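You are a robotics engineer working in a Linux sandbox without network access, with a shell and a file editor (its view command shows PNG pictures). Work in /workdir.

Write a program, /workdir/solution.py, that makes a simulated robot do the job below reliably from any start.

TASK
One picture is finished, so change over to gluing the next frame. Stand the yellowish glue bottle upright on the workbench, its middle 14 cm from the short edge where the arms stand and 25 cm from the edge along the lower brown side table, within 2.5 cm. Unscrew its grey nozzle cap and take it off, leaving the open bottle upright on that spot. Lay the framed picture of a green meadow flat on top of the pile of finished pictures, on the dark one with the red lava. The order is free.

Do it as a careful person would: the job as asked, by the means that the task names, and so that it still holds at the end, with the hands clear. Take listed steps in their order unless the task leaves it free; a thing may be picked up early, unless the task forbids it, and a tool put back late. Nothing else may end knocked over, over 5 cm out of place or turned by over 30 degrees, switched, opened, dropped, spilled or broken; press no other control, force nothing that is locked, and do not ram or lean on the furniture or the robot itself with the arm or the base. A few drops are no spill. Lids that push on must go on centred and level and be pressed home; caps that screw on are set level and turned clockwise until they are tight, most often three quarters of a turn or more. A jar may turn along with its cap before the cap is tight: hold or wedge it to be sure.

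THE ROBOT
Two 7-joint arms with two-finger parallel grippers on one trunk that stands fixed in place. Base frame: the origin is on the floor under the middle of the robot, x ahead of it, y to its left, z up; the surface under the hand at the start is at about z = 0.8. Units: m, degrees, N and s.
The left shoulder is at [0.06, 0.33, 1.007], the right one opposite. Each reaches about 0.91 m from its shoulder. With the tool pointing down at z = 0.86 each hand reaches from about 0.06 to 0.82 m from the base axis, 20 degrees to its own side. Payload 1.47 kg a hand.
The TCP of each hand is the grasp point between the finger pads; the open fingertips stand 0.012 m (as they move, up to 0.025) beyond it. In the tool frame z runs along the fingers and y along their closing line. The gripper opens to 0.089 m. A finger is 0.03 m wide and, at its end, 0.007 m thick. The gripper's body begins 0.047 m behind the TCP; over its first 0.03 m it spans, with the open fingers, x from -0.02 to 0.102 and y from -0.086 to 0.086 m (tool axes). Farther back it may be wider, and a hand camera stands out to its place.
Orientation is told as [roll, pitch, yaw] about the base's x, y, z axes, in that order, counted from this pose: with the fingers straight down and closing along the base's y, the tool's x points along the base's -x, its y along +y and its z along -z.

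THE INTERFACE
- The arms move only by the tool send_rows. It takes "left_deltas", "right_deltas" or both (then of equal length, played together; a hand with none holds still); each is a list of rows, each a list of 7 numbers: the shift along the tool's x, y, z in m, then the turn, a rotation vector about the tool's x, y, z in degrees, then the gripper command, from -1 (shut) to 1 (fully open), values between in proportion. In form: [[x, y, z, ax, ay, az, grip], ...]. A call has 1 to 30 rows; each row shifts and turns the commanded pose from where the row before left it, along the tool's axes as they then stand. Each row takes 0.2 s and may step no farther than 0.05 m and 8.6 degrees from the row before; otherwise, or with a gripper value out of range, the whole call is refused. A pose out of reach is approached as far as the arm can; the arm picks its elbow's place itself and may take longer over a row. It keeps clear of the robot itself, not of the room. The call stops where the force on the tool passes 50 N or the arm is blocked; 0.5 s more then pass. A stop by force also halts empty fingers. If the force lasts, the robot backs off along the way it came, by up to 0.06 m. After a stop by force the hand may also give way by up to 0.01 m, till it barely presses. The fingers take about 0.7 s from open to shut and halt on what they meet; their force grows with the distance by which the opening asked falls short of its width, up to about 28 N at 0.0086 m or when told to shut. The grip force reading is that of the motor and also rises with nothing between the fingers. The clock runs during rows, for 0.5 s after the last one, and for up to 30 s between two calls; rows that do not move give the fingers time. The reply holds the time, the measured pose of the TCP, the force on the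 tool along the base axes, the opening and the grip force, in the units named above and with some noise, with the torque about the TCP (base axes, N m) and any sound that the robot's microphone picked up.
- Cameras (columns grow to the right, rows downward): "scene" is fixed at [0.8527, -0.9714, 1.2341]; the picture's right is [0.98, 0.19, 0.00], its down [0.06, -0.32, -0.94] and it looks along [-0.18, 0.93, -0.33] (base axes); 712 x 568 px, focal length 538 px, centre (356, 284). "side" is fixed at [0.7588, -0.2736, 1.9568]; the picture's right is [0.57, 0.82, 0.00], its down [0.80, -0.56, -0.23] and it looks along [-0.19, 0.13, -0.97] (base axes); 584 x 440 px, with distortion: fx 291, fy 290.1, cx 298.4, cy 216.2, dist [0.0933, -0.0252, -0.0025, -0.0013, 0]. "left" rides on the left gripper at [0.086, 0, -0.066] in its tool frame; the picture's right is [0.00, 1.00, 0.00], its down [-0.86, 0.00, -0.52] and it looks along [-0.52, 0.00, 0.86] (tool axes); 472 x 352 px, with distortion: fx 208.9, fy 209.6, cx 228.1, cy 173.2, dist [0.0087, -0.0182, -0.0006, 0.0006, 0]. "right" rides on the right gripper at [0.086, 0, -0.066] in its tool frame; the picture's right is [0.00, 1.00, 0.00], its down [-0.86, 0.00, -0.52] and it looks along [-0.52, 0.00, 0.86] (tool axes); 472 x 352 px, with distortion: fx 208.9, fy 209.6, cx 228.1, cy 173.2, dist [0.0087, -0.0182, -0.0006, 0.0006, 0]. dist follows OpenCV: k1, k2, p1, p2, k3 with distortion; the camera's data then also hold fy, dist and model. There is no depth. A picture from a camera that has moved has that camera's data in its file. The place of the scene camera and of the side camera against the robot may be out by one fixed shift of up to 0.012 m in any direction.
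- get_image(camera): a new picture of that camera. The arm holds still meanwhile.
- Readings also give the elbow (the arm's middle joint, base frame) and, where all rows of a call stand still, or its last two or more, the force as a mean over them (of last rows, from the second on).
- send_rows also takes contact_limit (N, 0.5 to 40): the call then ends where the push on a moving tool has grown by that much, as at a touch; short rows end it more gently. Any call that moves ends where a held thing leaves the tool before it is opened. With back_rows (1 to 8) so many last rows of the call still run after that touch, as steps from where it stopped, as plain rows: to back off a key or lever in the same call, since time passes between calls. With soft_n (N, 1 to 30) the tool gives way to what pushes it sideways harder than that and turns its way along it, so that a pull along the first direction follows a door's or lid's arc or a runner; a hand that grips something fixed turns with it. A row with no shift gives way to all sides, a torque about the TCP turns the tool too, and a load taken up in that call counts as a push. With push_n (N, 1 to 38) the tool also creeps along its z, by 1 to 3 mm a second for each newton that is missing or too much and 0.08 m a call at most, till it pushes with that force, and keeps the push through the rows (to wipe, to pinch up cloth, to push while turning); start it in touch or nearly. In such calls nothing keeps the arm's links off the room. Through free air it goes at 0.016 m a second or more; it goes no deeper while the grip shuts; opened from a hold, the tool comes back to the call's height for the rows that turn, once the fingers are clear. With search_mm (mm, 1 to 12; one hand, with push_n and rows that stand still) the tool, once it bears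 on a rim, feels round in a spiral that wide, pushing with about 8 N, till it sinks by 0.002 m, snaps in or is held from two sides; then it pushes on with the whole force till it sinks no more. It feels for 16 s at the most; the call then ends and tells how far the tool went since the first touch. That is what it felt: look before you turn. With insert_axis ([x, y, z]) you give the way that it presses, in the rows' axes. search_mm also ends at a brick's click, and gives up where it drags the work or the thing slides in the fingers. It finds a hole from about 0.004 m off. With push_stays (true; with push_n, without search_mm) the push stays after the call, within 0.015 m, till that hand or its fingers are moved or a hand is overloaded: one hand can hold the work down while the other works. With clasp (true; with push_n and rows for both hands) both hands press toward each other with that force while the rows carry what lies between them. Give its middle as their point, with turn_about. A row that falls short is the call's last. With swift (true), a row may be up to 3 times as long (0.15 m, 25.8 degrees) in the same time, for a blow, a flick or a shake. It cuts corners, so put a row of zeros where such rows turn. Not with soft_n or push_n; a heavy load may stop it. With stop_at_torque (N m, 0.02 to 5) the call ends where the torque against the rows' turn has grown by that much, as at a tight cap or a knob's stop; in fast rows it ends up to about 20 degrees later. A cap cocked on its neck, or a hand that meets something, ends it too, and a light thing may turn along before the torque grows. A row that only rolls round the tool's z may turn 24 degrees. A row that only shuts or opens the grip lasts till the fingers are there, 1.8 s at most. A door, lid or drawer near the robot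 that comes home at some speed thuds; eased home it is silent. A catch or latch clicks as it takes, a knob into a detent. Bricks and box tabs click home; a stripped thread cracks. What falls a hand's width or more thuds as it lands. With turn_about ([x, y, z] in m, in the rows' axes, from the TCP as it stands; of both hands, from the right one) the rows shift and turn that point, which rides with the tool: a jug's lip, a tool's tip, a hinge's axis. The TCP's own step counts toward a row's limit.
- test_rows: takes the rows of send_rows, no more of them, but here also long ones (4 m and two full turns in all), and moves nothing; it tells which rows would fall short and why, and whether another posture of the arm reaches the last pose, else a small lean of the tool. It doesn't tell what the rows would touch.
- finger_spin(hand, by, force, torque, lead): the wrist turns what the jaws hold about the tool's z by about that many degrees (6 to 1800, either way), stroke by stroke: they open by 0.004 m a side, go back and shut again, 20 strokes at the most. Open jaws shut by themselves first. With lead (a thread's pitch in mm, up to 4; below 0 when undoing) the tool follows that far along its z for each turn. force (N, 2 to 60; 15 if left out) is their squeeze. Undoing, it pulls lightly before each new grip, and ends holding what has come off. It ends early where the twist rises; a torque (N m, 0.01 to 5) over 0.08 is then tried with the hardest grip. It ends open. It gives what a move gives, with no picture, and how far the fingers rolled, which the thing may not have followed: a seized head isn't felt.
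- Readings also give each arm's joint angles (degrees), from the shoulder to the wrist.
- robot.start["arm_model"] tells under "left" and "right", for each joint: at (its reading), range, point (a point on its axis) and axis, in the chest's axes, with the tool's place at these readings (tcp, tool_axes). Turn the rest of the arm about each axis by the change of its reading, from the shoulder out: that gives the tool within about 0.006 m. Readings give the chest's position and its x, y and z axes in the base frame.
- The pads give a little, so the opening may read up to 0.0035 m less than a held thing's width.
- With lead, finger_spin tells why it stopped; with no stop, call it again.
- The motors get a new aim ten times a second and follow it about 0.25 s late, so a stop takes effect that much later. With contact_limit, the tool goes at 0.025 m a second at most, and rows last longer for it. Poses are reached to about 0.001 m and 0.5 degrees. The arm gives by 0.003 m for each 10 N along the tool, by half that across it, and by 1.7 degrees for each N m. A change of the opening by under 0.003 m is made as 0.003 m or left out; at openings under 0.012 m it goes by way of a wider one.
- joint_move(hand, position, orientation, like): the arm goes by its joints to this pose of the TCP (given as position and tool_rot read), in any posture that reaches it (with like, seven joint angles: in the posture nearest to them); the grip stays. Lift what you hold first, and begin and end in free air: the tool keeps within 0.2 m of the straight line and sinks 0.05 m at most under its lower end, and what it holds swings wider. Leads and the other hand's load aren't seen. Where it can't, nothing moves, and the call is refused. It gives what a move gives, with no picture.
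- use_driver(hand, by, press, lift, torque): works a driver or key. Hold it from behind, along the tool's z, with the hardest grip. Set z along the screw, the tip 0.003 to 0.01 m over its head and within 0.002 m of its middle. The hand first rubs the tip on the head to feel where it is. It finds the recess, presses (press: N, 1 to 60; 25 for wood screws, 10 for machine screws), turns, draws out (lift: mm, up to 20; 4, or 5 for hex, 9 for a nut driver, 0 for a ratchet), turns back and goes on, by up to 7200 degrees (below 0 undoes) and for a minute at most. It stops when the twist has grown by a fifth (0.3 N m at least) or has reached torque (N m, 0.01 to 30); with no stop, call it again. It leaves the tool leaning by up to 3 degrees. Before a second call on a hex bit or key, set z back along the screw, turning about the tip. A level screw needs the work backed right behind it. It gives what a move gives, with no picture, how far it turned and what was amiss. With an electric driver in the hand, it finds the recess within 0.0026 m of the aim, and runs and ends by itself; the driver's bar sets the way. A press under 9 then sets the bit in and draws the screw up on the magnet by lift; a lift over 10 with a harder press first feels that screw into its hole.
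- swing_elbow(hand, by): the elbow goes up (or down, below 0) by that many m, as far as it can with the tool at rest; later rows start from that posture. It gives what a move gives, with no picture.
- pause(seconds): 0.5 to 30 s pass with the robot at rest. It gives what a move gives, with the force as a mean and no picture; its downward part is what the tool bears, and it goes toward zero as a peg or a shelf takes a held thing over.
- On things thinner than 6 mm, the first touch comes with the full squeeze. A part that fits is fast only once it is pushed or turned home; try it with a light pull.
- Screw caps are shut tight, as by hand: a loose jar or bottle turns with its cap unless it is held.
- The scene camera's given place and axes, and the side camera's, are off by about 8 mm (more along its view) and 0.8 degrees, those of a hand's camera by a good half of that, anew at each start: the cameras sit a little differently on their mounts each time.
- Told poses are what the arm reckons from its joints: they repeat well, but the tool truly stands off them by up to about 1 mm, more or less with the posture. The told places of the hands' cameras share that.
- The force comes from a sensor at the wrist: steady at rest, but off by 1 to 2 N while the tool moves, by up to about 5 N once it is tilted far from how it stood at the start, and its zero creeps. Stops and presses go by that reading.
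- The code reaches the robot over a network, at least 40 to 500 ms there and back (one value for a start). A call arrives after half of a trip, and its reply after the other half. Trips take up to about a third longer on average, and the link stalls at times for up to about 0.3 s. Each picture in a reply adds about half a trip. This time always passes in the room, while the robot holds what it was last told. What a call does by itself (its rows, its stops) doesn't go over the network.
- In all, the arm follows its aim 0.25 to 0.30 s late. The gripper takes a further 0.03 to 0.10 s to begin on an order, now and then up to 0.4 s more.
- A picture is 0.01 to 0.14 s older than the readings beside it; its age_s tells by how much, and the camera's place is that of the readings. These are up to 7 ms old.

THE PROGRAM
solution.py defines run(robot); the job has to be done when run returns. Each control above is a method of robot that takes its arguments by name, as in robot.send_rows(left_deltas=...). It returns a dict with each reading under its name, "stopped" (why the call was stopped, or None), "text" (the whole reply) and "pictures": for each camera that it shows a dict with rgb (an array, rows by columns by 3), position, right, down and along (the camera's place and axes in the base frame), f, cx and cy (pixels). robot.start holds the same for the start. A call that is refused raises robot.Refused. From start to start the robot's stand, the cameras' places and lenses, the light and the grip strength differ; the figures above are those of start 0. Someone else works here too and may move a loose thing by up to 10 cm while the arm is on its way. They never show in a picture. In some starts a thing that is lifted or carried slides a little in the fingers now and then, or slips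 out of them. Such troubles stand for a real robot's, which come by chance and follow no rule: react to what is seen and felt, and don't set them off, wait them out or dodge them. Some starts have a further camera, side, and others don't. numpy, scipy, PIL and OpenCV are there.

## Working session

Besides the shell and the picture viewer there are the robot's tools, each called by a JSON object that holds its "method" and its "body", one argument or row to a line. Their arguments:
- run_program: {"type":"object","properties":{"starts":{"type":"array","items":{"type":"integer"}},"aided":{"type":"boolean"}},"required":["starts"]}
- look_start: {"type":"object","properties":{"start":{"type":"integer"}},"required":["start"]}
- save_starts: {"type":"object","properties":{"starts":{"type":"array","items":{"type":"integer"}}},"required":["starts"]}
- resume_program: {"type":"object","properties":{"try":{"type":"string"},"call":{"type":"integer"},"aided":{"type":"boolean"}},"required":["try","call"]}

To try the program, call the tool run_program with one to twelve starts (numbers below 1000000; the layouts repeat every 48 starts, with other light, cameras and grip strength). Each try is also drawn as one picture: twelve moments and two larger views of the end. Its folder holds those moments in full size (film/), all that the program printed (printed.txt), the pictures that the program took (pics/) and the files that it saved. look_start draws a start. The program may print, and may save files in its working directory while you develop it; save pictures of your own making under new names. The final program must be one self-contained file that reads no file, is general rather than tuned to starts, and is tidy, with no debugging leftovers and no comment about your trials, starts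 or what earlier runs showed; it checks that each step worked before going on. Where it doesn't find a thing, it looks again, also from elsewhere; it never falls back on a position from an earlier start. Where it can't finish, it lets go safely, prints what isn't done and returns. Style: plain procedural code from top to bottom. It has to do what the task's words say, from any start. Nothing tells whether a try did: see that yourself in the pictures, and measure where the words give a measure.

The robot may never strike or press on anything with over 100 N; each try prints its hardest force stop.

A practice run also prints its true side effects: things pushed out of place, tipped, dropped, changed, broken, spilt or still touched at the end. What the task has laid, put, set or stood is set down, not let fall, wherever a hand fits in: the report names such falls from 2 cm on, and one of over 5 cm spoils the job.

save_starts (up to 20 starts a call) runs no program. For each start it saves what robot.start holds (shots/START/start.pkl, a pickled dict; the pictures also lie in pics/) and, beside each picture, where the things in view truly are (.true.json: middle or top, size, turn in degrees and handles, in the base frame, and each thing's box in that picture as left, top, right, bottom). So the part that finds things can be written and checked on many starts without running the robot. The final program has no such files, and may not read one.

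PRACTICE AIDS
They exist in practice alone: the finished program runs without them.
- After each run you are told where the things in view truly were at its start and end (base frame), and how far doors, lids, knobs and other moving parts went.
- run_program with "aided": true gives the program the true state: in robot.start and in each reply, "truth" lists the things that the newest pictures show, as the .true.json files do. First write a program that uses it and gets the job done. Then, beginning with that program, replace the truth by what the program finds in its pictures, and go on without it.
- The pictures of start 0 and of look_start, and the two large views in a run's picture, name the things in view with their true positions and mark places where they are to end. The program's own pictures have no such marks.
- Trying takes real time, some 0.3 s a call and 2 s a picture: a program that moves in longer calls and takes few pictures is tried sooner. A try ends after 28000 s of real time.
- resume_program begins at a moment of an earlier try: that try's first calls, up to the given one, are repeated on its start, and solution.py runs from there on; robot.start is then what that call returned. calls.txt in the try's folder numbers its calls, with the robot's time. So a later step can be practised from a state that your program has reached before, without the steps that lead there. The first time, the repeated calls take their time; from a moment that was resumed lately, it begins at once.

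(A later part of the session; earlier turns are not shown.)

View /workdir/dev/ends.png

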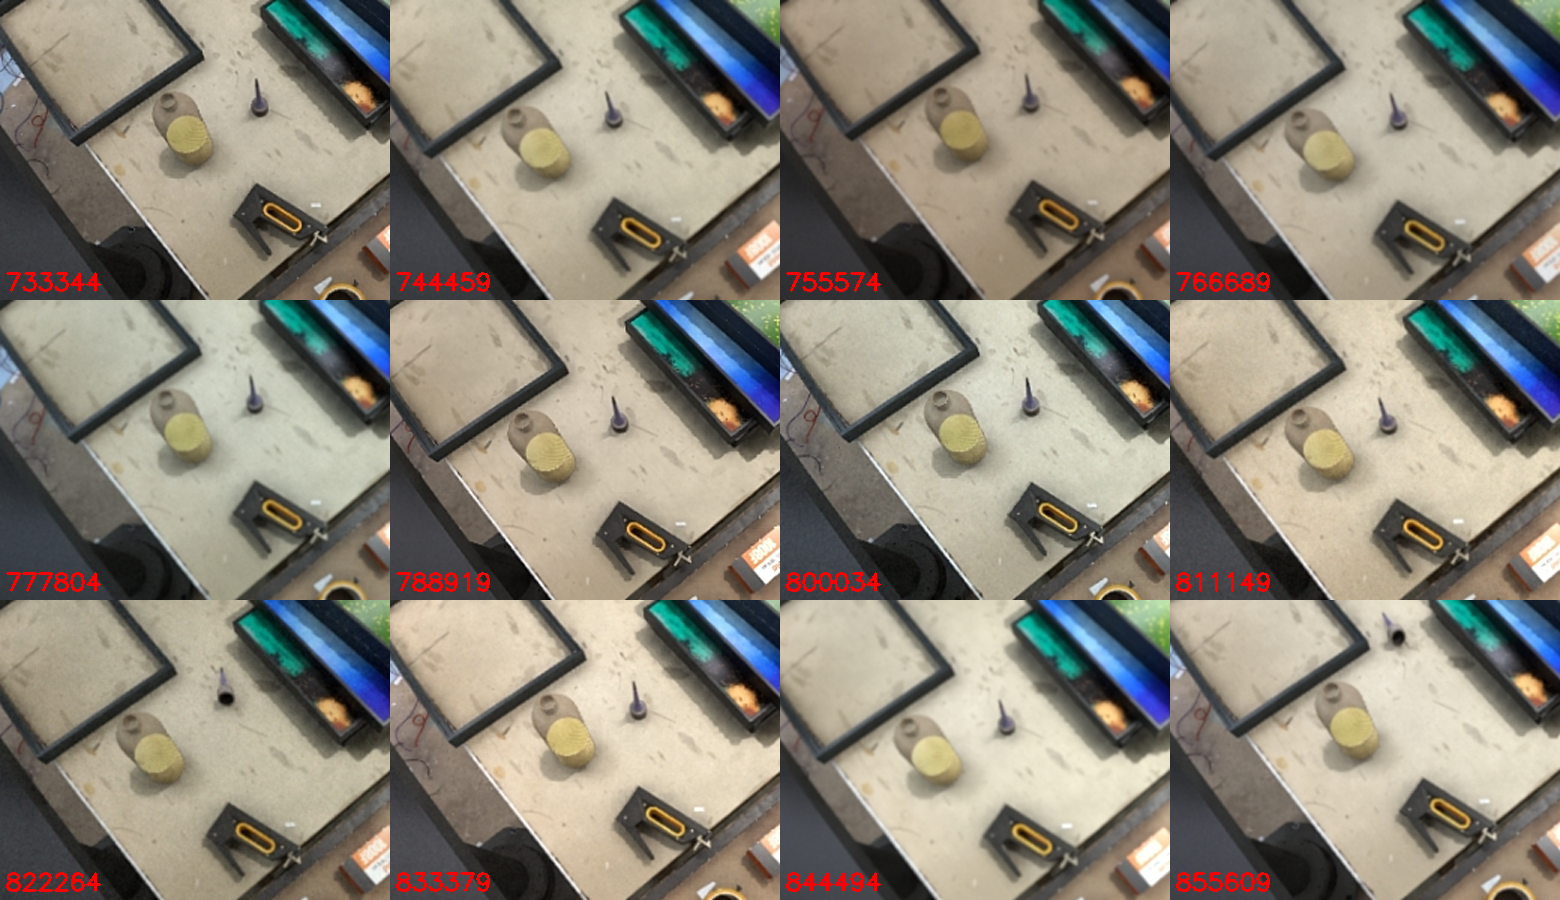

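View /workdir/runs/045_start711131/film.png

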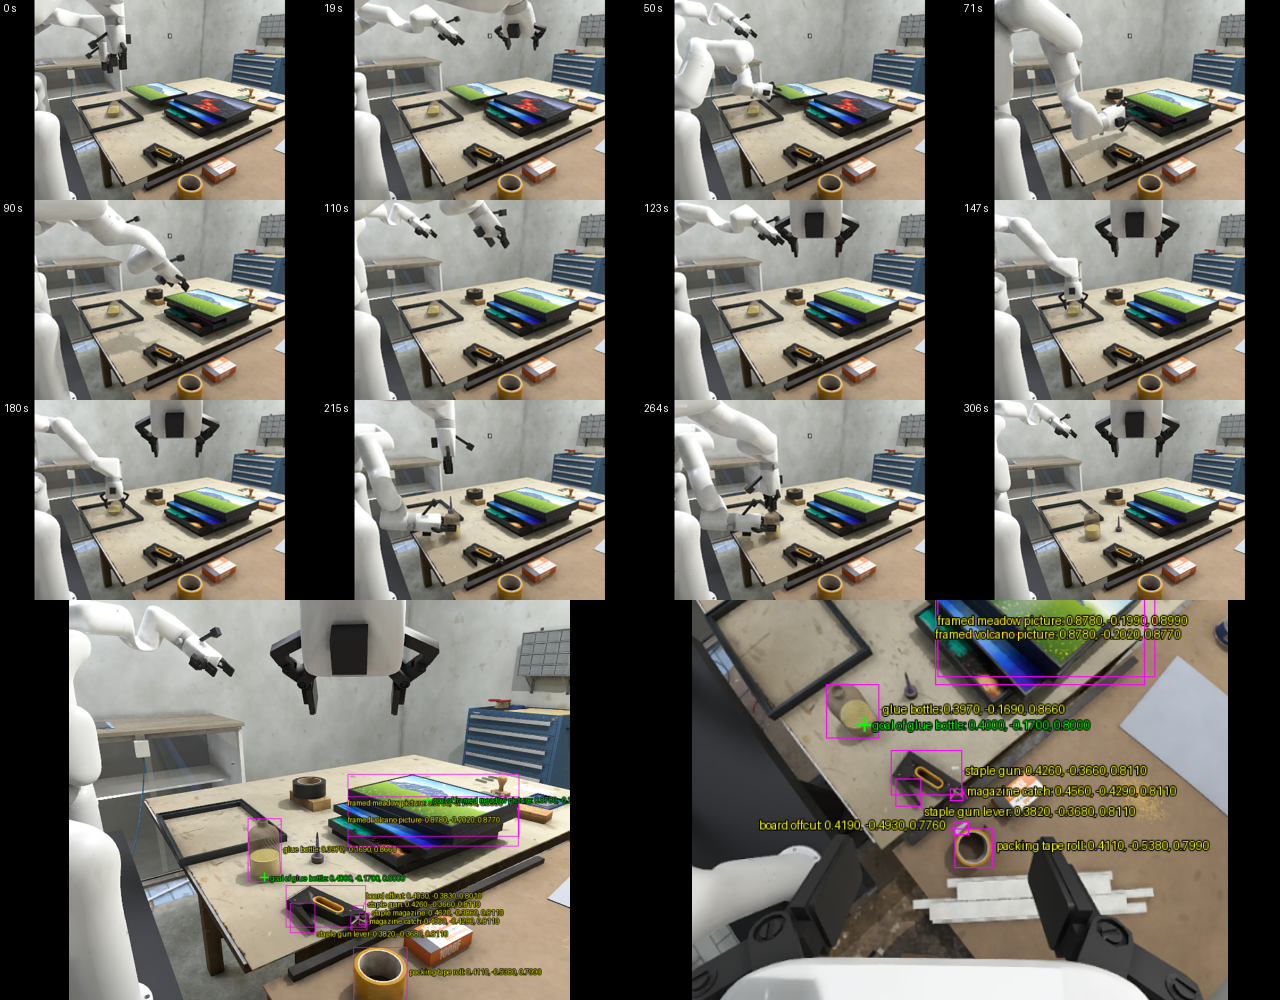

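```bash
cd /workdir && cmp dev/main.py solution.py && echo same && grep -nE "truth|open\(|pickle|import " solution.py; awk 'length>100' solution.py | wc -l; grep -l "slipped out" runs/04[56]_start*/printed.txt | wc -l; grep -l "^Done" runs/04[56]_start*/printed.txt | wc -l; for d in runs/04[56]_start*; do echo -n "$(basename $d):$(grep -c get_image $d/calls.txt) "; done; echo
```

```text
same
7:import cv2
8:import numpy as np
9:from scipy.ndimage import map_coordinates, maximum_filter
10:from scipy.optimize import least_squares, minimize
11:from scipy.spatial.transform import Rotation
0
8
24
045_start600001:30 045_start611114:30 045_start622227:33 045_start633340:30 045_start644453:35 045_start655566:33 045_start666679:30 045_start677792:33 045_start688905:30 045_start700018:30 045_start711131:38 045_start722244:30 046_start733344:33 046_start744459:30 046_start755574:30 046_start766689:30 046_start777804:30 046_start788919:30 046_start800034:30 046_start811149:33 046_start822264:33 046_start833379:30 046_start844494:30 046_start855609:33 
```

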